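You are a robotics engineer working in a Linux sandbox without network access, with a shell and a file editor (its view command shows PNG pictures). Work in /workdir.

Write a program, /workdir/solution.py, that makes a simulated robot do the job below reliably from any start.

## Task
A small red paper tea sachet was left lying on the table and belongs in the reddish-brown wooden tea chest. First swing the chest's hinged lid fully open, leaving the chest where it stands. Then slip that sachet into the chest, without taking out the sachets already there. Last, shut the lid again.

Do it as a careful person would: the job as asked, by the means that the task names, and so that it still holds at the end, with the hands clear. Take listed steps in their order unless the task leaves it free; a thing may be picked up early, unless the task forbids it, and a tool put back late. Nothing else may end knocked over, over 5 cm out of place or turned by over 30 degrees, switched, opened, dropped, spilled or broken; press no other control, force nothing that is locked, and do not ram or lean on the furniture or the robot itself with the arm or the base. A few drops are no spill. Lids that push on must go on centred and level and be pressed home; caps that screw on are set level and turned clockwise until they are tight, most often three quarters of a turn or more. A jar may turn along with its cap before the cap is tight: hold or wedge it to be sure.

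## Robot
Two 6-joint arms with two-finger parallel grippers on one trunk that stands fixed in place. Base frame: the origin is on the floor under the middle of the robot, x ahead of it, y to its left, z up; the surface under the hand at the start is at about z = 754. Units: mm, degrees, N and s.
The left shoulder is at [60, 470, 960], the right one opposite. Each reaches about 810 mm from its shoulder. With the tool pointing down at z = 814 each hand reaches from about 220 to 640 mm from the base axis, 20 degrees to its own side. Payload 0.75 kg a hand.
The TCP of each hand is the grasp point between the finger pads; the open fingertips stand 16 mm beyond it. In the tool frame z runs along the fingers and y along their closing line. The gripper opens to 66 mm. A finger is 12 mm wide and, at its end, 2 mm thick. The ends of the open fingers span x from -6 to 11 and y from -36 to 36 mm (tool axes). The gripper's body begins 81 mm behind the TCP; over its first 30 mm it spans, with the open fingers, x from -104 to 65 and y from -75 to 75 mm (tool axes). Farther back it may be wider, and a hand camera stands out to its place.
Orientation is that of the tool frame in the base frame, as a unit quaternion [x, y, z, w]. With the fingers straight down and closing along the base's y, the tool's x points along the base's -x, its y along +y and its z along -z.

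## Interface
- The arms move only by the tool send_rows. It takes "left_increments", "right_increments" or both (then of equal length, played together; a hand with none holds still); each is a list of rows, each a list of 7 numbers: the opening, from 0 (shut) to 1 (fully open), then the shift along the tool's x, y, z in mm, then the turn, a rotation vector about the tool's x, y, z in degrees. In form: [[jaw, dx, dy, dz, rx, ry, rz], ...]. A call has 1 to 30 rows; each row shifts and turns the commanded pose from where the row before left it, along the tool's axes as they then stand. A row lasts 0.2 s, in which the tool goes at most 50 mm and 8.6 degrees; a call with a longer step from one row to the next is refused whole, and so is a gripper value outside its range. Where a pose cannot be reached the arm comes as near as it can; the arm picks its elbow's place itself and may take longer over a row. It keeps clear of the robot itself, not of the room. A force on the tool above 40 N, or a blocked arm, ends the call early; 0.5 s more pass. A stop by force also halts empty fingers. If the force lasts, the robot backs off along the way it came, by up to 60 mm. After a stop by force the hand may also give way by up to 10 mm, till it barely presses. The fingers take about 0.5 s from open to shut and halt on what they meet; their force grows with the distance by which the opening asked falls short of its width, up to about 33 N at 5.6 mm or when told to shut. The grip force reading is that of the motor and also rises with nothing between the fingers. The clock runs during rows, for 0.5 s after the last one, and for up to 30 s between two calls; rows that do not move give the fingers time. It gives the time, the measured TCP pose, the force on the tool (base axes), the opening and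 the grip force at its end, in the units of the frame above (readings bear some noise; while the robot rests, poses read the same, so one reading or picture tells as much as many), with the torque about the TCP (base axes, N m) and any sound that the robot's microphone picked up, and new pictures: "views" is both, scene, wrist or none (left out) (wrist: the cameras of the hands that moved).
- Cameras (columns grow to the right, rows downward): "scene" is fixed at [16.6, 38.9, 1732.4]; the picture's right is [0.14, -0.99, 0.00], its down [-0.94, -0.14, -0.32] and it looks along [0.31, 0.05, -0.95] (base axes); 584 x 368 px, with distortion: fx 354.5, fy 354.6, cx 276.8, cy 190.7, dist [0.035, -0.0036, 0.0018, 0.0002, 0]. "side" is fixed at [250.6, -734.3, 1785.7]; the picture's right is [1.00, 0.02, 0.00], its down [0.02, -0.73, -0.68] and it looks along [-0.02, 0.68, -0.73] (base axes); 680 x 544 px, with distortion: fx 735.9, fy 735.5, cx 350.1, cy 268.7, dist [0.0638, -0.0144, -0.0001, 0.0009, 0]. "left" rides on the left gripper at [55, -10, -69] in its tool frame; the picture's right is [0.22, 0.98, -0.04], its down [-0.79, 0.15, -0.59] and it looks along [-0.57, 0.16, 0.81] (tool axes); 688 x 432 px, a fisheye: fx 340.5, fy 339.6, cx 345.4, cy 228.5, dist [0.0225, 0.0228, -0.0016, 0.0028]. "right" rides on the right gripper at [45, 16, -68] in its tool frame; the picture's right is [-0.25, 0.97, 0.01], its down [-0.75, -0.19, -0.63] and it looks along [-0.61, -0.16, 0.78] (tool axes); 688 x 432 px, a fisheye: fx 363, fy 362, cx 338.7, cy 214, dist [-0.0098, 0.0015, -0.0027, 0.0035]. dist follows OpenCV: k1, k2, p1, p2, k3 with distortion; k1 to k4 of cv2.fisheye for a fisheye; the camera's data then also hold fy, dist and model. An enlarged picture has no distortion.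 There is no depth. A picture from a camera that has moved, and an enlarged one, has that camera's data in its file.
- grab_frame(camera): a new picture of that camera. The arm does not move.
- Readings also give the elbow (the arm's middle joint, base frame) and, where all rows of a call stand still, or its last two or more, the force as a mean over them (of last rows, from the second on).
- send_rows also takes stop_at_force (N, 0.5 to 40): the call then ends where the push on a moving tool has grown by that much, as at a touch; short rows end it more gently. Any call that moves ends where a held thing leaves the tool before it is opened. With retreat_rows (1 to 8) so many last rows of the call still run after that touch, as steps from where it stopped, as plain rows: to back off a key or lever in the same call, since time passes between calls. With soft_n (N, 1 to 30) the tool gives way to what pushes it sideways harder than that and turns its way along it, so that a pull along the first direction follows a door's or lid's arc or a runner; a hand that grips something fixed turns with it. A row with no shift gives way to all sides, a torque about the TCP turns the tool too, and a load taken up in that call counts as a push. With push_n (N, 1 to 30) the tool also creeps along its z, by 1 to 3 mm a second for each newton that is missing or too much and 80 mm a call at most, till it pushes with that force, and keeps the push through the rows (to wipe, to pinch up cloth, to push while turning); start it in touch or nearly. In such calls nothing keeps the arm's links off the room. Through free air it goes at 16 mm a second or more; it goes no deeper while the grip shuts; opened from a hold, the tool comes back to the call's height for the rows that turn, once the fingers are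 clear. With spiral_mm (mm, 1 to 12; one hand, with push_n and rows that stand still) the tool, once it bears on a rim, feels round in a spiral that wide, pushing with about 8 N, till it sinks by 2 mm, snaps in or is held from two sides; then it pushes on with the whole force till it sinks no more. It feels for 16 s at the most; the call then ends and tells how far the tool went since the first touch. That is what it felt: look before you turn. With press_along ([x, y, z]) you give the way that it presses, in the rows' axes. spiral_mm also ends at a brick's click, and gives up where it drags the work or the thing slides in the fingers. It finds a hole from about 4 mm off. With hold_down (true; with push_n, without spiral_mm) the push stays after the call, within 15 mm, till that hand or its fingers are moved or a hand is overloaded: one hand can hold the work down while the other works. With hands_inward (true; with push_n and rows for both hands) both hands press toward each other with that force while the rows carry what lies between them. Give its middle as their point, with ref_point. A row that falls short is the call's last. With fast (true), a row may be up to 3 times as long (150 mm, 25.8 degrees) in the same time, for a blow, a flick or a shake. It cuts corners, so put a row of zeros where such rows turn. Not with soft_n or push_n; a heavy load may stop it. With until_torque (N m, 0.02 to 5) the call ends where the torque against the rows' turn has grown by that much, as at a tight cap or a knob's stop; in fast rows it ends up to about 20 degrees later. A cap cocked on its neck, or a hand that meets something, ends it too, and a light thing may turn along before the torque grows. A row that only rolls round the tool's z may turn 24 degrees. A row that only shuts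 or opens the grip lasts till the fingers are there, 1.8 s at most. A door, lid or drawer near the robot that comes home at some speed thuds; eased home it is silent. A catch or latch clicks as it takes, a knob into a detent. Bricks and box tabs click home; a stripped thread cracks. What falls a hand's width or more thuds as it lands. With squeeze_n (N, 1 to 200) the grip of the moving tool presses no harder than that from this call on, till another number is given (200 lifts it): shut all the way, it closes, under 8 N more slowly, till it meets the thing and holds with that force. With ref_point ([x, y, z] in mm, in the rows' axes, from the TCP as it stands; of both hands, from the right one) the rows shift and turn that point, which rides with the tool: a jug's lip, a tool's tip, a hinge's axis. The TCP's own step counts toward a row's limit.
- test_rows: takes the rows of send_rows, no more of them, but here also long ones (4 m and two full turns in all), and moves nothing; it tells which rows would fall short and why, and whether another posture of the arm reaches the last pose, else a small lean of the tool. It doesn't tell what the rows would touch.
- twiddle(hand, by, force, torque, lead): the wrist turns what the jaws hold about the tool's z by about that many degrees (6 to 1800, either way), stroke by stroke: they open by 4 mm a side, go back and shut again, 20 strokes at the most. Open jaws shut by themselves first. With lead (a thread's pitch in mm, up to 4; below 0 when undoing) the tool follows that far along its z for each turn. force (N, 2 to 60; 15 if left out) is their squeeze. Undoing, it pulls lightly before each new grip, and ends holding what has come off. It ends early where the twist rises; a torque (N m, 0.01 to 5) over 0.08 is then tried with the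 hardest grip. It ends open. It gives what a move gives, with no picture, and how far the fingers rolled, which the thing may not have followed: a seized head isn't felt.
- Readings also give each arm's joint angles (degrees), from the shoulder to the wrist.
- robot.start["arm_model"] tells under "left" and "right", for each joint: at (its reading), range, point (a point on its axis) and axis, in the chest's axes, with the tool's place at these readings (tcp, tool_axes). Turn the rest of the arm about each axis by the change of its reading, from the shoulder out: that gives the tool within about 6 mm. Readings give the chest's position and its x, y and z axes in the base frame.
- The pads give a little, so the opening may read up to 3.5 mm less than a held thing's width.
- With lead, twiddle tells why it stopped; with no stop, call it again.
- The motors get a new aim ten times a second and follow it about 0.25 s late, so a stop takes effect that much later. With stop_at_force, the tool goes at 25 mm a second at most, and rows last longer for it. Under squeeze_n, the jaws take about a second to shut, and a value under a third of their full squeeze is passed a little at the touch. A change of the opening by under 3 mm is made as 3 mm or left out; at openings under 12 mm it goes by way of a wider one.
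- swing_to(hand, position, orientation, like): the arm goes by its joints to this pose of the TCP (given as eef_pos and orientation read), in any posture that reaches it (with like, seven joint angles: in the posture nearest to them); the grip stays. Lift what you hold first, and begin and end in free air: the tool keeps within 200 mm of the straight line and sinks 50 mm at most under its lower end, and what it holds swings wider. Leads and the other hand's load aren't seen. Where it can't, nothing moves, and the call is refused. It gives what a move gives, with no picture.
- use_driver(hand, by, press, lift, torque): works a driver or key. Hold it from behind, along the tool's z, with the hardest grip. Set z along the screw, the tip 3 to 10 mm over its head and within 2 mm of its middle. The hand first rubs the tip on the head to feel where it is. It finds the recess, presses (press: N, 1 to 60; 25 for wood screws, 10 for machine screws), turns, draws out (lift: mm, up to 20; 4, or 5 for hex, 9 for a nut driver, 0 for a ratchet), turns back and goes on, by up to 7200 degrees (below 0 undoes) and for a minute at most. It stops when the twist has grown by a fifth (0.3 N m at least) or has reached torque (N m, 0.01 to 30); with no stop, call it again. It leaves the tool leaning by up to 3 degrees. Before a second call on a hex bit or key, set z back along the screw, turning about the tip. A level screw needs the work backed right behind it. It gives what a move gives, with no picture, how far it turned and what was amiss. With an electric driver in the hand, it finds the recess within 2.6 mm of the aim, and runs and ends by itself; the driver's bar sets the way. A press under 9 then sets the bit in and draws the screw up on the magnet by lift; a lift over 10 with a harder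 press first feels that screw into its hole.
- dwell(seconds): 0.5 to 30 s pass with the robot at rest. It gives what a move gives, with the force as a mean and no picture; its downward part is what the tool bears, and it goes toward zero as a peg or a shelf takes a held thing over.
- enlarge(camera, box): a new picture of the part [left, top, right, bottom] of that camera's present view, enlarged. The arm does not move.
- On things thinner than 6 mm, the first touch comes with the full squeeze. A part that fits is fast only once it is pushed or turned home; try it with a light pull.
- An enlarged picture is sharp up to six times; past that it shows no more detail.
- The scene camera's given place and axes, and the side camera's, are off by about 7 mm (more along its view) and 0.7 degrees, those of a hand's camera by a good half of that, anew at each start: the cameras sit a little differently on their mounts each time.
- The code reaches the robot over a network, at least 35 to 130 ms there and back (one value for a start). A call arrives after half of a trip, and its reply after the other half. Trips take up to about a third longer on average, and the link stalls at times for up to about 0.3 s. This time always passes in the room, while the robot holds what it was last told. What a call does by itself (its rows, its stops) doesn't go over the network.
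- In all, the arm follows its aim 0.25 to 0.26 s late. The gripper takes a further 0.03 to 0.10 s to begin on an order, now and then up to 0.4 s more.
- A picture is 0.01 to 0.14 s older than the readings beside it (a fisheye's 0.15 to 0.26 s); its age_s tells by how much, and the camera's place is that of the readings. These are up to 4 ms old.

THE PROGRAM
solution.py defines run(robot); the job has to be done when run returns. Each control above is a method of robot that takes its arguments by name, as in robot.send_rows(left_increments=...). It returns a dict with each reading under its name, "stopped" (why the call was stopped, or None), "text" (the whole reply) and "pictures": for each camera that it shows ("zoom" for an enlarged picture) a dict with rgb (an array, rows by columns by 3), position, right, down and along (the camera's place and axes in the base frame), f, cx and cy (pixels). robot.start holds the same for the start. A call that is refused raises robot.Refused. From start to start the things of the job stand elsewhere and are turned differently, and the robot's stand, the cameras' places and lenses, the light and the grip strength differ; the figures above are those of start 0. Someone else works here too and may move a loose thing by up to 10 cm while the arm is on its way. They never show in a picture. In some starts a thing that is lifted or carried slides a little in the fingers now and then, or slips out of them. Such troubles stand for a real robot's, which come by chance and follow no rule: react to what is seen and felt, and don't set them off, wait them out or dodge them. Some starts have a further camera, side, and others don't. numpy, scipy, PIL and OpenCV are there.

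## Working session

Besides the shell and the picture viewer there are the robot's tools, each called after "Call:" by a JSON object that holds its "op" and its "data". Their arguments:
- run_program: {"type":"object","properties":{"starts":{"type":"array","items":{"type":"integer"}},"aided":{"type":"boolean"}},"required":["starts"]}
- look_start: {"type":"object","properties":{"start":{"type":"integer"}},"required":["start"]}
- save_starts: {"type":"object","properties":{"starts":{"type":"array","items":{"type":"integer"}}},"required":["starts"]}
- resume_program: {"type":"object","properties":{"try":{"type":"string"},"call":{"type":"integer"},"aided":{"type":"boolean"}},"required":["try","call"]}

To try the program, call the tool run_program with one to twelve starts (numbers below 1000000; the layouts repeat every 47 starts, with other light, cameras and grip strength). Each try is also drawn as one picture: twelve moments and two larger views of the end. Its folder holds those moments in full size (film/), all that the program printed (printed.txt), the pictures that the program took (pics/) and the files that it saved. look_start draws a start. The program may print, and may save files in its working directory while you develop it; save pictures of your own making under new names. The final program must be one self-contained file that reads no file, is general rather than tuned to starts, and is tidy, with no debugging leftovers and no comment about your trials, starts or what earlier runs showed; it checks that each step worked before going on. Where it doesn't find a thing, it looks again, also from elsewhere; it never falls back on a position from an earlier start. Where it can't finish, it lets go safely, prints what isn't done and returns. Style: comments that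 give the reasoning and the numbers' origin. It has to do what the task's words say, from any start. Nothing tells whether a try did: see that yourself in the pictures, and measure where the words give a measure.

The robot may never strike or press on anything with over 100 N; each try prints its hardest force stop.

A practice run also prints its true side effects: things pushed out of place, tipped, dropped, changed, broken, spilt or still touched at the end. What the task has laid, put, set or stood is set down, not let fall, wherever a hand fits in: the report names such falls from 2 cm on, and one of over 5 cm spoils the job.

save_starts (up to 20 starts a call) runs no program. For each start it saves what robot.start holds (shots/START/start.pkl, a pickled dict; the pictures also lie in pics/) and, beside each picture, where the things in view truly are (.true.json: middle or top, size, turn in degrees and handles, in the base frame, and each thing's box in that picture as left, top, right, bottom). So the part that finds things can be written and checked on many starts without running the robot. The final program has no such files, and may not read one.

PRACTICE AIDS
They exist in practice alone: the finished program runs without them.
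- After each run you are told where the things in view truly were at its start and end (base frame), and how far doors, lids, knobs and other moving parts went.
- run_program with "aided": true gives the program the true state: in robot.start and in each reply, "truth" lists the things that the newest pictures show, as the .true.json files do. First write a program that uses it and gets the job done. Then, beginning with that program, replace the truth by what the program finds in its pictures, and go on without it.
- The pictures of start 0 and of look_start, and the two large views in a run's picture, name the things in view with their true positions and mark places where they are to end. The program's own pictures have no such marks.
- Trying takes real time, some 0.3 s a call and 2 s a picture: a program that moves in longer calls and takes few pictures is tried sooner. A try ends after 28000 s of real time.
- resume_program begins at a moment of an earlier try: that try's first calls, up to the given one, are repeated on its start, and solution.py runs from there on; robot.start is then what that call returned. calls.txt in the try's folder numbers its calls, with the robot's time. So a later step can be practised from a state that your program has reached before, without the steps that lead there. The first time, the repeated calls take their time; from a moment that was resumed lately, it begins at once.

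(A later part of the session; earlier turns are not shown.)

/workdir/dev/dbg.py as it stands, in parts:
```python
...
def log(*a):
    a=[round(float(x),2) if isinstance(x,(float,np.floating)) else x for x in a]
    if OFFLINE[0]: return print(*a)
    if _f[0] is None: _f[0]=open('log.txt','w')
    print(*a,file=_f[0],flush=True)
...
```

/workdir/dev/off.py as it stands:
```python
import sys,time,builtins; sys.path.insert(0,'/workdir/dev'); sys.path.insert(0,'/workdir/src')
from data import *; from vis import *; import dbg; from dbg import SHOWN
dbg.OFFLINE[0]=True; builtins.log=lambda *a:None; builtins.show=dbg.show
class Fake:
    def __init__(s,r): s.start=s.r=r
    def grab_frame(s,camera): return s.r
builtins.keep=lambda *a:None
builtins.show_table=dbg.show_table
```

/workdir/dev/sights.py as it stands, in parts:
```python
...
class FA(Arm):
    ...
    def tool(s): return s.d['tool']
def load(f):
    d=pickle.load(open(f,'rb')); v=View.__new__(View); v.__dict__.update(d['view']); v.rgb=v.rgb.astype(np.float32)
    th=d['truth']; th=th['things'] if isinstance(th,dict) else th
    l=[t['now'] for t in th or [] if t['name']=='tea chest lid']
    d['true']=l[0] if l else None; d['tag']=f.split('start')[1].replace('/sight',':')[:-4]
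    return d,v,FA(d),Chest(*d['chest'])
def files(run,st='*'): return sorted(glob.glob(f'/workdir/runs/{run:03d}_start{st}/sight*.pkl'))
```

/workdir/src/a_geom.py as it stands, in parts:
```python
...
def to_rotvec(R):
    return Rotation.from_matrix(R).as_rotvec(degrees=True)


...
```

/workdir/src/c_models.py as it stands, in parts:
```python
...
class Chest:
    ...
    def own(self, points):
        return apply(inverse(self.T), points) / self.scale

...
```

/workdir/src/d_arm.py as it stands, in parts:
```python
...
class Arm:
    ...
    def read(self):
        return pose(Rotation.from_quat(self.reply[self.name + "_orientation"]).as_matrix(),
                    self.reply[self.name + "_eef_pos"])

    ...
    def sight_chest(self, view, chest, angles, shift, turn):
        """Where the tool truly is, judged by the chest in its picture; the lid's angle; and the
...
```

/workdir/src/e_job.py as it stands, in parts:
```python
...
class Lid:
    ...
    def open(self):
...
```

```bash
cd /workdir; grep -v "^  swing\|fit[0-9]" runs/041_start1017/log.txt | cut -c1-160 | head -110
```

```text
  move l 0.8 [ 260.9  127.5 1097.3] err [0.8 0.2 0.4] [ 0.  -0.2 -0. ] F [0.0, 0.3, -9.0] op 66.0 q [ 60.   8.  72.  -0. 100.  60.]
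  move r 3.5 [ 267.7 -112.1 1093.6] err [0.3 0.1 0.5] [-0.1  0.  -0. ] F [-1.7, -2.8, -8.9] op 66.0 q [ 60.  12.  68.   0. 101.  60.]
chest scene [474.5  -7.1 750. ] -15.96 0.95 5.9 0.66
   TRUTH chest moved [0. 0. 0. 0.] lid -0.0 sachet [298.0, -41.0, 752.0] 35.0 0 58.0
chest scene [ 445.7 -127.4  750. ] -15.82 0.94 0 0.36
   TRUTH chest moved [0. 0. 0. 0.] lid -0.0 sachet [298.0, -41.0, 752.0] 35.0 0 58.0
chest scene [429.   78.9 750. ] 73.81 0.95 0 0.28
   TRUTH chest moved [0. 0. 0. 0.] lid -0.0 sachet [298.0, -41.0, 752.0] 35.0 0 58.0
  move l 13.4 [344.7  30.1 927.7] err [-0.1  0.8 -0.4] [-0.6  0.3  0. ] F [1.1, -1.7, 5.1] op 66.0 q [ 62.  27.  80. -17.  61.  53.]
  camera left [-0.4 -1.8  3.7  0.3  0.1  0.4] 0.85
  sight chest [  1.7 -22.1  -2.4] [ 2.3 -1.9 -1.4] angle -0.56 share 0.84
 survey 0.0 [  0.1  -0.1  -0.8   0.2  -1.8   0.9  -0.8 -11.5  -8.6] [ 0.1 -0.6 -0.6] [ 0.1 -0.4 -0.2]
   TRUTH chest moved [0. 0. 0. 0.] lid -0.0 sachet [298.0, -41.0, 752.0] 35.0 0 58.0
plan turn_by_knob left 22.03 (0, 30)
  move l 16.8 [350.8  28.3 885.7] err [-0.3  1.   0.7] [0.1 0.4 0.1] F [7.9, -16.3, -3.0] op 45.0 q [ 64.  25.  93. -30.  48.  64.]
  sight chest [-0.4  0.4  1.5] [0.2 0.1 0.1] angle -0.01 share 0.84
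  move l 19.5 [379.6  20.1 833.7] err [-1.9 -1.8  1. ] [-0.1 -0.1  0.2] F [-8.1, 13.5, 3.9] op 45.0 q [ 62.  34.  89. -34.  43.  67.]
  sight chest [-0.1 -0.3  1.2] [0.2 0.5 0.2] angle -0.04 share 0.81
  move l 22.1 [393.6  18.4 811. ] err [-2.2 -1.5  0.2] [-0.2 -0.1  0.1] F [-7.6, 12.1, 4.2] op 45.0 q [ 60.  38.  88. -36.  40.  68.]
 knob miss [-0.7 -0.2 -0.6]
   TRUTH chest moved [0. 0. 0. 0.] lid -0.0 sachet [298.0, -41.0, 752.0] 35.0 0 58.0
  grip 24.4 0 {'squeeze_n': 25} 12.6 23.3
 gripped 13.29
  move l 27.0 [450.2  -0.1 928.2] err [ -4.1  -1.  -12.2] [-0.2  1.1  0.2] F [-13.8, 17.7, -5.8] op 12.6 q [ 56.  38.  65. -22.  59.  48.]
  grip 29.3 45 {} 44.4 0.0
  move l 30.3 [432.6   2.7 942.2] err [-2.  -0.8 -1.3] [-0.3  0.5  0.1] F [11.1, -15.1, -2.6] op 44.4 q [ 57.  35.  66. -22.  62.  48.]
  move l 31.7 [344.7  30.1 927.7] err [-2.6 -0.7 -0.3] [-0.   0.1  0.1] F [9.3, -16.9, -2.1] op 65.4 q [ 62.  24.  83. -17.  62.  52.]
  sight chest [0.5 4.7 3.1] [-0.3  1.3  0.2] angle 44.8 share 0.79
 survey 44.8 [ 0.3 -0.1 -0.8  0.6 -1.8  0.8  1.3 -9.6 -6.2] [0.6 3.4 2.9] [-0.   1.2  0.1]
   TRUTH chest moved [ 5.  -4.   0.   0.7] lid 43.8 sachet [298.0, -41.0, 752.0] 35.0 0 58.0
plan hold_chest right 23.57 (-45, 12, 70, 55)
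  move r 39.8 [ 368.6 -164.3  888.4] err [-2.3 -0.   1. ] [ 0.2  0.1 -0.2] F [-7.0, -8.9, 5.2] op 45.0 q [  41.    7.  135.  148.   19. -157.]
  camera right [-5.9 -2.4  1.8 -0.3  0.1 -0. ] 0.78
  sight chest [-4.6 10.8  6.4] [-0.1  1.5  2.8] angle 44.93 share 0.69
plan hold_chest right 15.14 (-45, 12, 80, 45)
  move r 43.3 [ 397.9 -122.5  828.4] err [-0.5 -0.1  0.6] [ 0.2 -0.  -0.3] F [-9.7, -6.7, 5.6] op 45.0 q [  38.   24.  120.  109.   19. -132.]
  camera right [-5.8 -2.1  2.  -0.2  0.2 -0.1] 0.83
  sight chest [-1.2 -3.1 -3.3] [ 0.4 -0.3 -0.6] angle 44.04 share 0.66
  grip 47.9 0 {'squeeze_n': 20} 0.0 2.7
  move r 49.5 [ 395.8 -127.   791.5] err [ 3.3  5.7 10.4] [-0.  -1.2 -0.7] F [0.2, 1.4, 14.8] op 0.0 q [  38.   29.  119.  119.   22. -142.]
 held [ 3.3  5.7 10.4] [0.2, 1.4, 14.8]
   TRUTH chest moved [ 5.  -4.   0.   0.7] lid 43.8 sachet [298.0, -41.0, 752.0] 35.0 0 58.0
plan push_open left 16.77 (-40, -15, 70)
  move l 52.3 [378.   -2.6 889.8] err [-1.2 -0.6 -2.3] [0.3 0.5 0.3] F [1.0, 0.0, 4.5] op 0.0 q [ 65.  28. 104. -93.  29. 113.]
  move l 55.7 [500.8 -50.4 926.6] err [-5.  -2.1 -2.6] [0.3 0.5 0.3] F [-12.2, 13.1, 5.6] op 0.0 q [ 56.  41.  78. -96.  25. 106.]
  move l 57.1 [438.  -23.3 932.7] err [-1.4 -0.2 -1.2] [0.  0.4 0.4] F [9.4, -12.9, -5.3] op 0.0 q [ 60.  30.  93. -91.  27. 105.]
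 to 78
  move l 59.4 [344.7  30.1 927.7] err [-0.1 -0.6  1. ] [ 0.  -0.3  0. ] F [-5.2, 8.1, -4.5] op 66.0 q [ 62.  25.  84. -19.  61.  54.]
  sight chest [-3.2  1.4 -3.4] [ 0.2 -1.1  0. ] angle 69.53 share 0.78
 survey 69.53 [ 0.4 -0.2 -0.9  0.6 -1.6  0.7  1.4 -8.3 -7.7] [-1.9  3.7 -0.5] [0.2 0.1 0.1]
   TRUTH chest moved [ 5.  -4.   0.   0.7] lid 69.6 sachet [298.0, -41.0, 752.0] 35.0 0 58.0
  move l 65.1 [416.8 -12.7 938.4] err [-1.4 -0.1 -3.6] [ 0.2  0.5 -0.2] F [-0.5, -2.3, 4.5] op 0.0 q [ 62.  27.  98. -90.  28. 105.]
  move l 68.5 [561.8 -67.6 921.8] err [-2.8 -2.3 -5. ] [0.4 0.3 0.1] F [-13.8, 13.7, 5.3] op 0.0 q [ 52.  52.  61. -96.  22. 102.]
  move l 70.0 [491.1 -37.5 942.9] err [-0.1 -0.3 -3.1] [-0.   0.3  0.1] F [11.6, -14.9, -6.4] op 0.0 q [  56.   37.   84. -107.   27.  117.]
 to 102
  move l 72.4 [ 335.6   32.7 1003.6] err [-0.6 -1.6  0.6] [ 0.2 -0.2  0.1] F [0.9, -0.6, -7.7] op 66.0 q [ 64.  21.  75. -17.  73.  51.]
  sight chest [ 1.9 -0.7  0.4] [ 0.1 -0.2 -0. ] angle 92.0 share 0.77
 survey 92.0 [ 0.4 -0.1 -0.9  0.7 -1.5  0.7  2.5 -7.8 -6.2] [2.8 1.4 2.7] [-0.   0.9  0. ]
   TRUTH chest moved [ 5.  -4.   0.   0.7] lid 90.0 sachet [298.0, -41.0, 752.0] 35.0 0 58.0
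  move r 77.9 [ 358.  -205.7  991.7] err [-3.7  0.4 -3.6] [-0.1  0.7 -0.1] F [9.7, 7.6, -1.7] op 0.0 q [ 30. -10. 127.  49.  33. -72.]
  move r 78.9 [ 354.3 -205.3 1040. ] err [-0.7 -1.3 -2.9] [-0.1  0.2 -0.3] F [0.9, 1.9, -8.3] op 0.0 q [ 30. -14. 121.  38.  40. -60.]
 let go
   TRUTH chest moved [ 4.  -5.   0.   0.7] lid 90.0 sachet [298.0, -41.0, 752.0] 35.0 0 58.0
  move l 81.7 [ 335.9   30.4 1040. ] err [-2.  -1.2  0.9] [ 0.2 -0.3 -0.1] F [1.0, 0.6, -6.6] op 66.0 q [ 64.  20.  69. -16.  79.  49.]
chest scene [479.9 -14.4 750. ] -15.39 0.96 90.11 0.78
   TRUTH chest moved [ 4.  -5.   0.   0.7] lid 90.0 sachet [298.0, -41.0, 752.0] 35.0 0 58.0
chest scene [479.9 -14.3 750. ] -15.38 0.96 89.14 0.78
   TRUTH chest moved [ 4.  -5.   0.   0.7] lid 90.0 sachet [298.0, -41.0, 752.0] 35.0 0 58.0
 slots [ 57.2 241.1 218.4 195.7  62.2  52.1  51.2  50.7]
 stowed [0. 0. 0. 0. 0. 0. 0. 0.]
sachet scene [306.6 -53.9 752.5] -56.36 w 56.67 57.36 0.92
plan pick right 19.58 (0, 0, 1) 100.13
  move r 91.9 [312.4 -54.2 872. ] err [ 0.8 -1.  -1.5] [ 0.4 -0.6 -0. ] F [-4.3, -6.4, 3.0] op 66.0 q [ 57.  39.  68.   3.  83. 111.]
  sight sachet [ 18.5 -14.9  -0. ] [-1.  -2.2  2.4] share 0.94
  move r 94.6 [312.4 -54.2 794. ] err [ 1.1 -3.3 -0.7] [ 0.1 -0.1 -0.2] F [2.0, 3.8, 4.9] op 66.0 q [ 58.  45.  72.   6.  72. 108.]
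  sight sachet [-0.  -0.9 -0.4] [ 0.   0.2 -0. ] share 0.88
  move r 97.4 [312.4 -54.2 768. ] err [ 1.6 -0.3  3. ] [-0.2  0.1 -0. ] F [-10.9, -20.5, 10.6] op 65.1 q [ 58.  48.  71.   6.  70. 109.]
  move r 100.2 [295.4 -65.5 765.5] err [ 2.7 -0.7 -0.3] [-0.2  0.1 -0.1] F [10.0, 15.6, -5.5] op 66.0 q [ 61.  40.  88.   2.  52. 113.]
  move r 101.6 [303.2 -77.1 764. ] err [-1.   2.7  1.3] [-0.5 -0.1 -0.2] F [6.6, 16.6, -5.7] op 66.0 q [ 60.  39.  90.   1.  50. 113.]
 astride -1.05 -0.16
  grip 103.4 0 {'squeeze_n': 8} 55.2 6.8
  move r 104.8 [304.8 -76.1 783.4] err [ 0.5 -2.2  0.5] [ 0.1 -0.4 -0.3] F [2.5, 7.0, -8.0] op 55.2 q [ 60.  37.  90.   1.  53. 112.]
 HELD [15.3 -0.4 16.5] [-0.8 -0.4 -2.2 -0.1 -1.5 -0.3] 0.21 0.97 55.2
   TRUTH chest moved [ 4.  -5.   0.   0.7] lid 90.0 sachet [287.0, -51.0, 771.0] 34.0 0 58.0
plan put_in right 23.18 (58, False, 25)
  move r 112.2 [354.6  -6.3 890.6] err [ 0.8 -0.1 -1.6] [0.3 0.2 0.1] F [9.2, 22.2, -2.2] op 55.2 q [ 66.  34.  76. -23.  57.  64.]
 HELD [16.1 -0.3 15. ] [-0.8  0.2  1.7 -0.5 -0.4  0.5] 0.64 0.76 55.2
   TRUTH chest moved [ 4.  -5.   0.   0.7] lid 90.0 sachet [334.0, 8.0, 870.0] 100.0 26 58.0
  sight chest [-2.5  1.2  4.7] [-1.  -0.3  0.3] angle 92.0 share 0.78
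  move r 117.1 [ 424.7 -106.7  864.8] err [-2.5  1.1 -1. ] [ 0.1  0.2 -0.2] F [-7.5, -11.7, 4.8] op 55.2 q [ 65.  38.  91. -66.  63. 117.]
 HELD [15.9 -0.5 15.6] [-0.6 -0.1  1.  -0.5 -0.5 -0.2] 0.58 0.83 55.2
   TRUTH chest moved [ 4.  -5.   0.   0.7] lid 90.0
  sight chest [-0.3  2.2 -1.7] [0.8 1.2 0.2] angle 92.0 share 0.75
  move r 121.2 [ 425.9 -107.   809.9] err [ 1.1  1.8 -0.8] [-0.2 -0.2  0.3] F [-7.9, -12.2, 8.9] op 55.5 q [ 64.  45.  91. -70.  59. 124.]
 placed [ 1.1  1.8 -0.8]
 HELD [14.  -0.8 16.1] [ 1.9 -0.2 -1.4  0.4  4.3  0.4] 0.3 0.37 55.2
   TRUTH chest moved [ 4.  -5.   0.   0.7] lid 90.0
 lowest 10.11
  grip 129.6 66.0 {} 59.1 0.0
SETBACK braced
  move r 131.2 [ 427.4 -105.   819.5] err [-0.3 -0.1 -3. ] [ 0.2  0.2 -0.1] F [5.4, 12.6, -10.0] op 56.7 q [ 64.  44.  92. -69.  60. 123.]
  grip 133.4 66.0 {} 65.7 0.1
  move r 134.8 [ 407.1 -100.   834.9] err [-1.3 -2.1 -2.6] [ 0.   0.1 -0.2] F [7.4, 14.1, -8.7] op 65.7 q [ 67.  41.  94. -67.  62. 123.]
  grip 138.0 40 {} 39.0 0.0
  move r 139.6 [380.9 -97.2 908.6] err [-0.3  0.4 -0.2] [0.2 0.1 0.3] F [2.9, 8.0, -6.2] op 39.0 q [ 70.  31.  93. -61.  68. 113.]
  move r 141.0 [ 380.6  -96.9 1040. ] err [ 0.2  0.2 -1.1] [-0.3  0.5 -0.1] F [-0.1, -0.9, -8.4] op 39.0 q [ 70.  20.  83. -55.  78.  94.]
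chest scene [479.7 -15.2 750. ] -15.36 0.96 89.12 0.78
   TRUTH chest moved [ 4.  -6.   0.   0.7] lid 90.1 sachet [409.0, -90.0, 776.0] 75.0 35 58.0
 slots [249.  240.4 218.8 194.8  58.9  51.8  51.2  50.7]
 stowed [26.  0.  0.  0.  1.  0.  0.  0.]
```

```bash
cd /workdir; cat > dev/pushes.py <<'EOF'
import glob,re,sys,numpy as np
def vec(s): return np.array([float(x) for x in re.findall(r'-?\d+\.?\d*',s)])
for r in sys.argv[1:]:
  for f in sorted(glob.glob('/workdir/runs/%03d_start*/log.txt'%int(r))):
    L=open(f).read().split('\n'); o=[]; yaw=None; on=0; mv=[]; last=None
    for i,l in enumerate(L):
        if l.startswith('chest ') and yaw is None: yaw=float(l.split(']')[1].split()[0]); u=np.array([np.cos(np.radians(yaw)),np.sin(np.radians(yaw)),0])
        if 'TRUTH' in l and 'moved' in l: moved=vec(l.split('moved')[1].split(']')[0])
        if l.startswith('plan push_open'): on=1; last=moved
        if not on: continue
        if l.startswith('  move l'): mv.append(l)
        if l.startswith(' press'): o.append(l)
        if l.startswith(' to '):
            m=mv[-2]; e=vec(m.split('err')[1].split(']')[0]); F=vec(m.split(' F ')[1].split(']')[0])
            o.append('| to %5.1f e %5.1f F %5.1f'%(float(l.split()[1]),e@u,F@u))
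        if l.startswith(' survey'): o.append('s %4.1f'%float(l.split()[1])); on=2
        if on==2 and 'TRUTH' in l and 'moved' in l: o.append('t %4.1f d %2.0f'%(float(l.split('lid')[1].split()[0]),np.hypot(*(moved-last)[:2]))); last=moved; on=1
        if l.startswith('chest '): o.append('|| scene %s'%l.split()[-2]); on=0; break
    print(f.split('/')[-2].replace('_start',':').ljust(9),*o)
EOF
python3 dev/pushes.py 25 27 29 30 31 32 33 34 39 41
```

```text
025:56    | to  78.0 e  -4.2 F -14.5 s 77.7 t 76.6 d  0 | to  94.3 e  -5.0 F -19.2 s 92.0 t 92.0 d  1 || scene 91.43
025:68    | to  78.0 e  -2.8 F -11.3 s 76.6 t 76.4 d  0 | to  95.4 e  -5.6 F -13.5 s 92.0 t 92.0 d  1 || scene 90.61
025:70    | to  78.0 e  -4.3 F -10.7 s 75.4 t 75.3 d  0 | to  96.6 e  -5.0 F -17.9 s 92.0 t 92.0 d  1 || scene 92.51
025:80    | to  78.0 e  -1.9 F -12.4 s 76.0 t 74.9 d  0 | to  96.0 e  -2.9 F -20.8 s 92.0 t 92.0 d  1 || scene 93.04
025:81    | to  78.0 e  -1.5 F -12.5 s 77.7 t 78.0 d  0 | to  94.3 e  -3.5 F -18.3 s 92.0 t 92.0 d  4 || scene 91.19
025:83    | to  78.0 e  -2.8 F -13.5 s 78.5 t 78.3 d  0 | to  93.5 e  -5.0 F -19.6 s 92.0 t 92.0 d  4 || scene 91.65
025:84    | to  78.0 e  -2.4 F -16.3 s 73.6 t 73.0 d  0 | to  98.4 e  -2.8 F -18.7 s 92.0 t 92.0 d  3 || scene 92.06
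025:85    | to  78.0 e  -2.9 F  -6.8 s 73.0 t 73.1 d  0 | to  99.0 e  -5.5 F -13.4 s 92.0 t 92.0 d  1 || scene 92.62
025:86    | to  78.0 e  -1.3 F -14.3 s 76.6 t 76.1 d  0 | to  95.4 e  -2.6 F -15.9 s 92.0 t 92.0 d  0 || scene 91.68
025:88    | to  78.0 e  -2.9 F -14.3 s 77.5 t 77.6 d  0 | to  94.5 e  -4.7 F -21.9 s 92.0 t 92.0 d  5 || scene 92.02
027:12    | to  78.0 e  -0.2 F -13.9 s 79.2 t 79.0 d  0 | to  92.8 e  -1.8 F -15.6 s 92.0 t 92.0 d  3 || scene 93.11
027:150   | to  78.0 e  -4.8 F -11.4 s 76.2 t 75.3 d  0 | to  95.8 e  -4.3 F -15.7 s 92.0 t 92.0 d  1 || scene 92.15
027:19    | to  78.0 e  -1.4 F -12.9 s 74.7 t 74.6 d  0 | to  97.3 e  -3.0 F -16.2 s 92.0 t 91.3 d  0 || scene 90.55
027:21    | to  78.0 e  -4.9 F -10.4 s 77.1 t 76.6 d  1 | to  94.9 e  -6.7 F -14.4 s 92.0 t 92.0 d  1 || scene 91.32
027:22    | to  78.0 e  -3.8 F -12.4 s 74.8 t 74.9 d  0 | to  97.2 e  -5.2 F -19.4 s 92.0 t 92.0 d  4 || scene 91.81
027:43    | to  78.0 e  -4.1 F -12.0 s 77.3 t 76.4 d  0 | to  94.7 e  -5.3 F -15.3 s 92.0 t 92.0 d  0 || scene 91.15
027:64    | to  78.0 e  -2.2 F -15.8 s 78.2 t 78.2 d  0 | to  93.8 e  -3.8 F -23.4 s 92.0 t 92.0 d  6 || scene 92.62
027:75    | to  78.0 e  -3.1 F -13.5 s 78.6 t 78.4 d  0 | to  93.4 e  -4.5 F -20.0 s 92.0 t 92.0 d  6 || scene 92.54
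027:79    | to  78.0 e  -2.4 F -11.2 s 77.3 t 77.4 d  1 | to  94.7 e  -3.8 F -19.4 s 92.0 t 92.0 d  4 || scene 91.55
027:9     | to  78.0 e  -6.4 F -13.1 s 75.3 t 74.7 d  0 | to  96.7 e  -6.8 F -17.5 s 92.0 t 92.0 d  1 || scene 91.77
029:106   | to  78.0 e  -1.7 F -15.6 s 76.8 t 76.4 d  0 | to  95.2 e  -1.6 F -17.7 s 92.0 t 92.0 d  1 || scene 91.36
029:12    | to  78.0 e  -1.5 F -13.1 s 77.2 t 77.0 d  1 | to  94.8 e  -2.1 F -13.1 s 92.0 t 92.0 d  4 || scene 93.05
029:21    | to  78.0 e  -5.9 F  -9.3 s 76.7 t 76.0 d  0 | to  95.3 e  -6.5 F -14.5 s 92.0 t 92.0 d  2 || scene 91.7
029:22    | to  78.0 e  -4.2 F -12.5 s 74.7 t 74.7 d  0 | to  97.3 e  -5.2 F -18.9 s 92.0 t 92.0 d  4 || scene 91.88
029:43    | to  78.0 e  -4.0 F -12.0 s 76.5 t 75.7 d  0 | to  95.5 e  -4.1 F -12.8 s 92.0 t 92.0 d  0 || scene 90.9
029:56    | to  78.0 e  -4.4 F -10.4 s 75.8 t 75.0 d  0 | to  96.2 e  -4.7 F -15.5 s 92.0 t 92.0 d  0 || scene 92.56
029:59    | to  78.0 e  -1.9 F -14.8 s 76.4 t 76.7 d  1 | to  95.6 e  -3.0 F -17.0 s 92.0 t 92.0 d  1 || scene 92.21
029:68    | to  78.0 e  -4.0 F -10.0 s 77.7 t 77.3 d  1 | to  94.3 e  -5.8 F -13.9 s 92.0 t 92.0 d  1 || scene 90.65
029:79    | to  78.0 e  -2.3 F -12.7 s 77.1 t 77.2 d  1 | to  94.9 e  -4.4 F -19.6 s 92.0 t 92.0 d  4 || scene 91.53
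029:83    | to  78.0 e  -2.0 F -12.2 s 78.4 t 78.1 d  1 | to  93.6 e  -4.3 F -19.4 s 92.0 t 92.0 d  4 || scene 91.74
030:106   | to  78.0 e  -1.5 F -15.6 s 76.7 t 76.3 d  0 | to  95.3 e  -1.4 F -16.3 s 92.0 t 92.0 d  1 || scene 91.42
030:12    | to  78.0 e  -1.5 F -15.4 s 78.6 t 78.5 d  1 | to  93.4 e  -2.2 F -16.7 s 92.0 t 92.0 d  3 || scene 93.05
030:150   | to  78.0 e  -5.4 F -13.8 s 75.5 t 74.5 d  0 | to  96.5 e  -5.5 F -15.3 s 92.0 t 92.0 d  1 || scene 91.79
030:17    | to  78.0 e  -1.8 F -14.7 s 75.1 t 74.9 d  1 | to  96.9 e  -3.0 F -21.6 s 92.0 t 92.0 d  1 || scene 91.51
030:2     | to  78.0 e  -2.2 F -13.5 s 74.2 t 73.6 d  0 | to  97.8 e  -3.3 F -14.4 s 92.0 t 92.0 d  0 || scene 92.28
030:21    | to  78.0 e  -6.4 F  -8.5 s 76.3 t 76.2 d  0 | to  95.7 e  -8.8 F -13.6 s 92.0 t 92.0 d  3 || scene 91.05
030:22    | to  78.0 e  -4.6 F -11.4 s 74.8 t 75.2 d  0 | to  97.2 e  -5.0 F -18.9 s 92.0 t 92.0 d  4 || scene 91.79
030:25    | to  78.0 e  -3.1 F -21.6 s 74.6 t 74.3 d  0 | to  97.4 e  -2.6 F -32.1 s 92.0 t 92.0 d  4 || scene 91.32
030:26    | to  78.0 e  -1.7 F -17.7 s 76.2 t 74.9 d  1 | to  95.8 e  -1.3 F -19.1 s 92.0 t 91.7 d  0 || scene 91.03
030:6     | to  78.0 e  -2.1 F -12.2 s 77.3 t 76.4 d  1 | to  94.7 e  -4.4 F -18.9 s 92.0 t 92.0 d  1 || scene 91.59
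030:8     | to  78.0 e  -1.7 F -15.6 s 77.8 t 76.7 d  0 | to  94.2 e  -2.1 F -21.0 s 92.0 t 92.0 d  0 || scene 91.62
031:13    | to  78.0 e  -4.0 F -17.3 s 73.6 t 73.3 d  0 | to  98.4 e  -2.0 F -18.1 s 92.0 t 92.0 d  0 || scene 92.8
031:20    | to  78.0 e  -3.6 F -13.9 s 75.4 t 75.2 d  0 | to  96.6 e  -5.8 F -20.1 s 92.0 t 92.0 d  4 || scene 92.58
031:34    | to  78.0 e   0.3 F -12.6 s 77.2 t 76.9 d  0 | to  94.8 e  -2.6 F -18.4 s 92.0 t 92.0 d  2 || scene 92.78
031:44    | to  78.0 e  -3.2 F -14.5 s 77.2 t 76.9 d  0 | to  94.8 e  -5.3 F -21.1 s 92.0 t 92.0 d  3 || scene 92.92
031:55    | to  78.0 e  -0.8 F -16.6 s 77.3 t 76.9 d  0 | to  94.7 e  -1.8 F -22.5 s 92.0 t 92.0 d  3 || scene 90.73
031:8     | to  78.0 e  -1.6 F -15.5 s 76.8 t 75.6 d  0 | to  95.2 e  -2.4 F -21.1 s 92.0 t 92.0 d  1 || scene 91.82
032:13    | to  78.0 e  -4.0 F -16.8 s 73.9 t 73.6 d  0 | to  98.1 e  -2.1 F -17.9 s 92.0 t 92.0 d  0 || scene 92.81
032:20    | to  78.0 e  -5.0 F -12.6 s 75.1 t 74.9 d  0 | to  96.9 e  -6.3 F -20.3 s 92.0 t 92.0 d  5 || scene 92.48
032:34    | to  78.0 e  -0.7 F -12.1 s 77.0 t 76.6 d  1 | to  95.0 e  -3.2 F -18.5 s 92.0 t 92.0 d  1 || scene 92.8
032:44    | to  78.0 e  -2.4 F -14.6 s 77.5 t 77.2 d  0 | to  94.5 e  -4.6 F -19.8 s 92.0 t 92.0 d  2 || scene 92.98
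032:60    | to  78.0 e  -2.8 F -15.9 s 74.7 t 74.0 d  1 | to  97.3 e  -1.8 F -18.9 s 92.0 t 91.2 d  0 || scene 90.55
032:66    | to  78.0 e  -1.9 F -13.5 s 73.5 t 72.9 d  0 | to  98.5 e  -2.4 F -16.0 s 92.0 t 90.8 d  0 || scene 89.04
032:8     | to  78.0 e  -2.4 F -15.4 s 76.6 t 75.3 d  0 | to  95.4 e  -2.6 F -22.2 s 92.0 t 92.0 d  0 || scene 91.74
033:107   | to  78.0 e  -1.9 F -16.8 s 74.8 t 74.5 d  0 | to  97.2 e  -1.9 F -18.5 s 92.0 t 91.9 d  0 || scene 92.0
033:13    | to  78.0 e  -3.3 F -17.0 s 74.1 t 73.7 d  0 | to  97.9 e  -2.2 F -18.3 s 92.0 t 91.7 d  0 || scene 92.42
033:17    | to  78.0 e  -1.3 F -15.0 s 74.8 t 74.6 d  0 | to  97.2 e  -3.1 F -22.6 s 92.0 t 92.0 d  1 || scene 91.55
033:26    | to  78.0 e  -1.0 F -12.3 s 77.8 t 77.5 d  0 | to  94.2 e  -2.5 F -17.9 s 92.0 t 92.0 d  3 || scene 91.14
033:43    | to  78.0 e  -4.8 F -11.8 s 77.0 t 76.1 d  1 | to  95.0 e  -4.5 F -14.7 s 92.0 t 92.0 d  0 || scene 91.18
033:59    | to  78.0 e  -1.3 F -13.5 s 80.4 t 79.4 d  0 | to  91.6 e  -1.6 F -14.0 s 92.0 t 92.0 d  5 || scene 92.54
033:60    | to  78.0 e  -3.1 F -17.8 s 74.6 t 73.8 d  0 | to  97.4 e  -2.3 F -17.8 s 92.0 t 91.0 d  0 || scene 90.35
033:68    | to  78.0 e  -5.4 F  -9.5 s 75.1 t 74.8 d  0 | to  96.9 e  -5.5 F -12.1 s 92.0 t 92.0 d  3 || scene 90.32
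034:17    | to  78.0 e  -1.8 F -14.2 s 75.1 t 74.9 d  0 | to  96.9 e  -3.7 F -21.8 s 92.0 t 92.0 d  1 || scene 91.54
034:26    | to  78.0 e  -1.3 F -18.6 s 77.3 t 77.1 d  0 | to  94.7 e  -2.9 F -24.0 s 92.0 t 92.0 d  3 || scene 92.21
034:55    | to  78.0 e  -1.2 F -16.1 s 77.7 t 77.1 d  0 | to  94.3 e  -1.2 F -22.0 s 92.0 t 92.0 d  3 || scene 91.23
034:59    | to  78.0 e  -1.9 F -15.1 s 76.5 t 77.1 d  0 | to  95.5 e  -2.6 F -16.9 s 92.0 t 92.0 d  3 || scene 92.28
034:64    | to  78.0 e  -1.7 F -15.4 s 78.2 t 78.3 d  0 | to  93.8 e  -4.1 F -24.8 s 92.0 t 92.0 d  6 || scene 92.67
034:73    | to  78.0 e  -1.7 F -17.9 s 77.1 t 76.7 d  0 | to  94.9 e  -1.7 F -19.9 s 92.0 t 92.0 d  0 || scene 91.79
039:1003  | to  78.0 e  -3.3 F  -1.9 s 76.3 t 75.9 d  0 | to  95.7 e  -6.9 F  -6.0 s 92.0 t 92.0 d  0 || scene 92.08
039:16    | to  78.0 e  -4.8 F  -1.5 s 74.8 t 74.3 d  0 | to  97.2 e  -5.9 F  -6.1 s 92.0 t 92.0 d  1 || scene 92.82
039:21    | to  78.0 e  -6.2 F  -8.7 s 76.5 t 76.0 d  0 | to  95.5 e  -8.8 F -12.6 s 92.0 t 92.0 d  3 || scene 91.02
039:68    | to  78.0 e  -4.4 F  -8.7 s 78.0 t 76.2 d  0 | to  94.0 e  -4.8 F -11.5 s 92.0 t 92.0 d  1 || scene 90.68
039:84    | to  78.0 e  -2.3 F -16.4 s 74.0 t 73.4 d  1 | to  98.0 e  -3.3 F -20.9 s 92.0 t 92.0 d  2 || scene 92.04
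041:1014  | to  78.0 e  -3.5 F  -3.9 s 74.4 t 73.2 d  1 | to  97.6 e  -5.0 F  -4.9 s 92.0 t 92.0 d  1 || scene 92.58
041:1017  | to  78.0 e  -4.2 F -15.3 s 69.5 t 69.6 d  0 | to 102.0 e  -2.1 F -17.0 s 92.0 t 90.0 d  0 || scene 90.11
```

```bash
cd /workdir; cat dev/t_s5.py; ls runs/041_start1017/*.pkl | tr '\n' ' '; nproc; sed -n 268,304p src/e_job.py
```

```text
from sights import *
E=[]
for run in map(int,sys.argv[1:]):
  for f in files(run):
    d,v,a,c=load(f)
    if not d['held'] or np.max(d['shift'])>6: continue
    th=d['truth']; th=th['things'] if isinstance(th,dict) else th
    lid=[t for t in th if t['name']=='tea chest lid']; sa=[t for t in th if t['name']=='tea sachet' and t['centre'][2]>815]
    if not lid or not sa: continue
    lid=lid[0]; ax=np.array(lid['axis']); yaw=heading(ax)+90; yaw=c.yaw+wrap(yaw-c.yaw,180)
    true=rot('z',-yaw)@(np.array(sa[0]['centre'])-lid['pivot'])
    def err(T): return (c.own(apply(T,a.held.centre))-Chest.HINGE)*c.scale-true
    r=[err(a.tool())]+[err(a.sight_chest(v,c,[92],*p)[0]) for p in ((5,1.5),(2,.6))]
    E.append(np.ravel(r)); print(run,d['tag'],*[x.round().astype(int) for x in r])
print(np.mean(E,0),np.std(E,0),np.abs(E).max(0))
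runs/041_start1017/sight01.pkl runs/041_start1017/sight02.pkl runs/041_start1017/sight03.pkl runs/041_start1017/sight04.pkl runs/041_start1017/sight05.pkl runs/041_start1017/sight06.pkl runs/041_start1017/sight07.pkl runs/041_start1017/sight08.pkl runs/041_start1017/sight09.pkl runs/041_start1017/sight10.pkl runs/041_start1017/sight11.pkl runs/041_start1017/sight12.pkl runs/041_start1017/sight13.pkl runs/041_start1017/sight14.pkl runs/041_start1017/sight15.pkl runs/041_start1017/sight16.pkl runs/041_start1017/sight17.pkl 2
        """Pushes the half-open lid from inside. The first push ends well short of the stop and
        shows how far the lid trails the hand, so that the second does not shove the chest."""
        arm, chest = self.arm, self.place.chest
        start = chest.angle

        def touch(angle, y, turn, pitch):
            R = downward(chest.yaw + turn, np.interp(angle, (self.HALF_OPEN, Chest.OPEN), (55, pitch)))
            depth = np.interp(angle, (self.HALF_OPEN, 70), (30, 22))
            return self.touching(angle, False, depth, y * arm.side, R)

        def way(*choice):
            poses = [touch(angle, *choice) for angle in (start - 10, 70, 100)]
            return drawn_back(poses[0], 60), *poses

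        # Pushing on the helper's half of the lid turns the chest less.
        choices = product(range(-40, 81, 30), range(-60, 61, 15), (25, 40, 55, 70))
        choice = self.place.best_way(arm, choices, way,
                                     lambda y, turn, pitch: y / 20 + abs(turn) / 30 + pitch / 20, 0)
        goal, errors = 78 if start < 70 else Chest.OPEN, arm.errors
        for _ in range(4):
            before = chest.angle
            arm.errors = errors     # the pushes must be alike for the lag to carry over
            poses = [touch(angle, *choice) for angle in np.r_[np.arange(before - 10, goal, 4), goal]]
            arm.move(drawn_back(poses[0], 60), jaw=0)
            arm.move(*poses)
            arm.move(touch(goal - 15, *choice), drawn_back(touch(goal - 15, *choice), 40))
            log(' to', goal)  #DBG
            self.survey(before, goal)
            stuck = chest.angle < before + 1
            if chest.angle > Chest.OPEN - (5 if stuck else 0.5):
                return
            if stuck:
                break
            goal += min(Chest.OPEN + 2 - chest.angle, 24 if goal < Chest.OPEN else 2.5)
        raise Setback("the lid did not go fully open")

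    def push_shut(self):
```

```bash
cd /workdir; cat dev/sights.py; cat > dev/t_open.py <<'EOF'
from sights import *
for run in map(int,sys.argv[1:]):
  for f in files(run):
    d,v,a,c=load(f)
    if d['held'] or len(d['angles'])<3 or max(d['angles'])<92: continue
    th=d['truth']; th=th['things'] if isinstance(th,dict) else th
    lid=[t for t in th if t['name']=='tea chest lid']
    if not lid or lid[0]['now']<80: continue
    r=[a.sight_chest(v,c,[x],14,3)[1:] for x in (86,89,91.9,92)]
    print(run,d['tag'],d['where'],lid[0]['now'],'|',*['%.1f(%.2f)'%x for x in r], '| best %.1f'%a.sight_chest(v,c,[86,91.9],14,3)[1],flush=True)
EOF
cd dev; timeout 560 python3 t_open.py 41 32 33 39
```

```text
from off import *; import d_arm,c_models; from d_arm import *
class FA(Arm):
    def __init__(s,d): s.d=d; s.camera=d['camera']; s.held=d['held'] and Sachet(*d['held'])
    opening=property(lambda s:s.d['opening'])
    def tool(s): return s.d['tool']
def load(f):
    d=pickle.load(open(f,'rb')); v=View.__new__(View); v.__dict__.update(d['view']); v.rgb=v.rgb.astype(np.float32)
    th=d['truth']; th=th['things'] if isinstance(th,dict) else th
    l=[t['now'] for t in th or [] if t['name']=='tea chest lid']
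    d['true']=l[0] if l else None; d['tag']=f.split('start')[1].replace('/sight',':')[:-4]
    return d,v,FA(d),Chest(*d['chest'])
def files(run,st='*'): return sorted(glob.glob(f'/workdir/runs/{run:03d}_start{st}/sight*.pkl'))
41 1014:08 survey 92.0 | 94.0(0.78) 94.1(0.78) 94.3(0.78) 92.0(0.74) | best 94.3
41 1014:11 survey 92.0 | 94.0(0.80) 94.2(0.80) 94.3(0.80) 92.0(0.76) | best 94.3
41 1017:08 survey 90.0 | 92.1(0.77) 92.2(0.77) 92.4(0.77) 92.0(0.77) | best 92.4
41 1017:11 survey 90.1 | 91.8(0.77) 92.0(0.78) 92.2(0.78) 92.0(0.78) | best 92.2
32 13:08 survey 91.9 | 93.3(0.79) 93.5(0.79) 93.7(0.79) 92.0(0.77) | best 93.7
32 13:11 survey 92.0 | 93.5(0.77) 93.7(0.77) 93.8(0.77) 92.0(0.76) | best 93.8
32 20:08 survey 92.0 | 93.6(0.74) 94.3(0.76) 94.4(0.76) 92.0(0.75) | best 94.4
32 20:13 survey 92.0 | 93.9(0.78) 94.2(0.78) 94.4(0.78) 92.0(0.76) | best 94.4
32 34:08 survey 92.0 | 93.3(0.76) 94.1(0.79) 94.3(0.79) 92.0(0.77) | best 94.3
32 34:13 survey 92.0 | 92.7(0.77) 92.9(0.77) 93.2(0.77) 92.0(0.77) | best 92.7
32 44:08 survey 92.0 | 93.4(0.79) 93.6(0.80) 93.7(0.80) 92.0(0.77) | best 93.7
32 44:11 survey 92.0 | 93.2(0.79) 93.6(0.80) 93.8(0.80) 92.0(0.77) | best 93.8
32 60:08 survey 91.2 | 93.2(0.76) 93.3(0.76) 93.4(0.76) 92.0(0.74) | best 93.4
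32 60:13 survey 91.3 | 93.3(0.77) 93.4(0.77) 93.5(0.77) 92.0(0.76) | best 93.5
32 60:18 survey 92.0 | 93.2(0.73) 93.9(0.75) 94.1(0.75) 92.0(0.73) | best 94.1
32 60:23 survey 92.0 | 93.4(0.72) 93.9(0.72) 94.1(0.73) 92.0(0.71) | best 94.1
32 60:26 survey 92.0 | 94.1(0.77) 94.2(0.77) 94.4(0.77) 92.0(0.75) | best 94.1
32 66:08 survey 90.7 | 92.0(0.77) 92.3(0.78) 92.5(0.78) 92.0(0.77) | best 92.5
32 66:11 survey 90.8 | 92.4(0.81) 92.6(0.81) 92.8(0.81) 92.0(0.81) | best 92.4
32 8:08 survey 92.0 | 92.5(0.75) 93.0(0.75) 93.4(0.75) 92.0(0.75) | best 92.5
32 8:13 survey 92.0 | 93.1(0.79) 93.6(0.80) 94.1(0.81) 92.0(0.78) | best 94.1
33 107:08 survey 91.9 | 93.3(0.78) 93.5(0.78) 93.6(0.78) 92.0(0.76) | best 93.6
33 107:11 survey 91.9 | 92.7(0.75) 92.9(0.75) 93.0(0.74) 92.0(0.74) | best 92.7
33 13:08 survey 91.7 | 92.6(0.77) 93.1(0.78) 93.4(0.78) 92.0(0.77) | best 93.4
33 13:11 survey 91.7 | 93.2(0.79) 93.3(0.79) 93.5(0.80) 92.0(0.78) | best 93.5
33 17:08 survey 92.0 | 92.2(0.76) 92.6(0.77) 93.5(0.77) 92.0(0.76) | best 93.5
33 17:11 survey 92.0 | 93.7(0.78) 93.8(0.78) 94.0(0.78) 92.0(0.76) | best 94.0
33 26:08 survey 92.0 | 94.2(0.75) 94.4(0.75) 94.5(0.75) 92.0(0.72) | best 94.2
33 26:11 survey 92.0 | 94.1(0.75) 94.3(0.75) 94.4(0.75) 92.0(0.71) | best 94.4
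33 43:08 survey 92.0 | 92.8(0.72) 93.2(0.73) 94.3(0.73) 92.0(0.71) | best 94.3
33 43:11 survey 92.0 | 93.4(0.72) 94.3(0.73) 94.5(0.74) 92.0(0.71) | best 94.5
33 59:11 survey 92.0 | 93.4(0.80) 93.5(0.80) 93.7(0.80) 92.0(0.78) | best 93.7
33 59:15 survey 92.0 | 93.0(0.79) 93.3(0.79) 93.6(0.79) 92.0(0.78) | best 93.0
33 60:08 survey 91.0 | 93.0(0.76) 93.2(0.76) 93.4(0.76) 92.0(0.74) | best 93.0
33 60:11 survey 91.1 | 93.1(0.75) 93.2(0.75) 93.4(0.75) 92.0(0.74) | best 93.4
33 68:09 survey 92.0 | 93.3(0.76) 93.5(0.76) 93.6(0.77) 92.0(0.75) | best 93.6
33 68:12 survey 92.0 | 92.9(0.78) 93.2(0.79) 93.6(0.79) 92.0(0.78) | best 93.6
39 1003:08 survey 92.0 | 93.2(0.72) 93.6(0.72) 93.9(0.72) 92.0(0.72) | best 93.2
39 1003:11 survey 92.0 | 93.5(0.77) 93.7(0.77) 93.8(0.77) 92.0(0.75) | best 93.8
39 16:08 survey 92.0 | 93.3(0.74) 94.0(0.76) 94.3(0.76) 92.0(0.75) | best 94.3
39 16:11 survey 92.0 | 94.1(0.76) 94.2(0.76) 94.4(0.76) 92.0(0.74) | best 94.4
39 21:09 survey 92.0 | 92.3(0.75) 93.1(0.76) 93.8(0.77) 92.0(0.75) | best 93.8
39 21:12 survey 92.0 | 93.4(0.77) 93.5(0.77) 93.7(0.77) 92.0(0.74) | best 93.7
39 68:09 survey 92.0 | 92.5(0.76) 92.7(0.76) 93.1(0.76) 92.0(0.76) | best 93.1
39 68:12 survey 92.0 | 92.9(0.76) 93.1(0.76) 93.3(0.77) 92.0(0.75) | best 93.3
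39 84:08 survey 92.0 | 92.9(0.77) 93.6(0.78) 93.9(0.79) 92.0(0.76) | best 93.9
39 84:11 survey 92.0 | 93.5(0.79) 93.6(0.79) 93.8(0.79) 92.0(0.77) | best 93.5
```

```bash
cd /workdir/dev; cat off.py; cat > /tmp/t.py <<'EOF'
import sys; sys.path.insert(0,'/workdir/dev')
from sights import *
import builtins
d,v,a,c=load('/workdir/runs/033_start26/sight11.pkl')
ims=[]
for ang in (91.9,92):
    T,an,sh=a.sight_chest(v,c,[ang],14,3); print(an,sh,c.own(T[:3,3]),to_rotvec(a.tool()[:3,:3].T@T[:3,:3]))
    ims.append(cv2.resize(SHOWN[-1][:,100:600],None,fx=1.9,fy=1.9,interpolation=cv2.INTER_CUBIC))
cv2.imwrite('/tmp/m.png',np.hstack(ims)[:,:,::-1])
cv2.imwrite('/tmp/m2.png',cv2.resize(v.rgb.astype(np.uint8)[:,100:600],None,fx=2.6,fy=2.6,interpolation=cv2.INTER_CUBIC)[:,:,::-1])
EOF
python3 /tmp/t.py
```

```text
import sys,time,builtins; sys.path.insert(0,'/workdir/dev'); sys.path.insert(0,'/workdir/src')
from data import *; from vis import *; import dbg; from dbg import SHOWN
dbg.OFFLINE[0]=True; builtins.log=lambda *a:None; builtins.show=dbg.show
class Fake:
    def __init__(s,r): s.start=s.r=r
    def grab_frame(s,camera): return s.r
builtins.keep=lambda *a:None
builtins.show_table=dbg.show_table
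94.38137703993773 0.7475836972896074 [-145.9    2.6  273.5] [-0.1  1.4 -0. ]
92.00074974130928 0.7134495375648073 [-152.9    3.6  266.3] [ 0.1 -0.5 -0. ]
```

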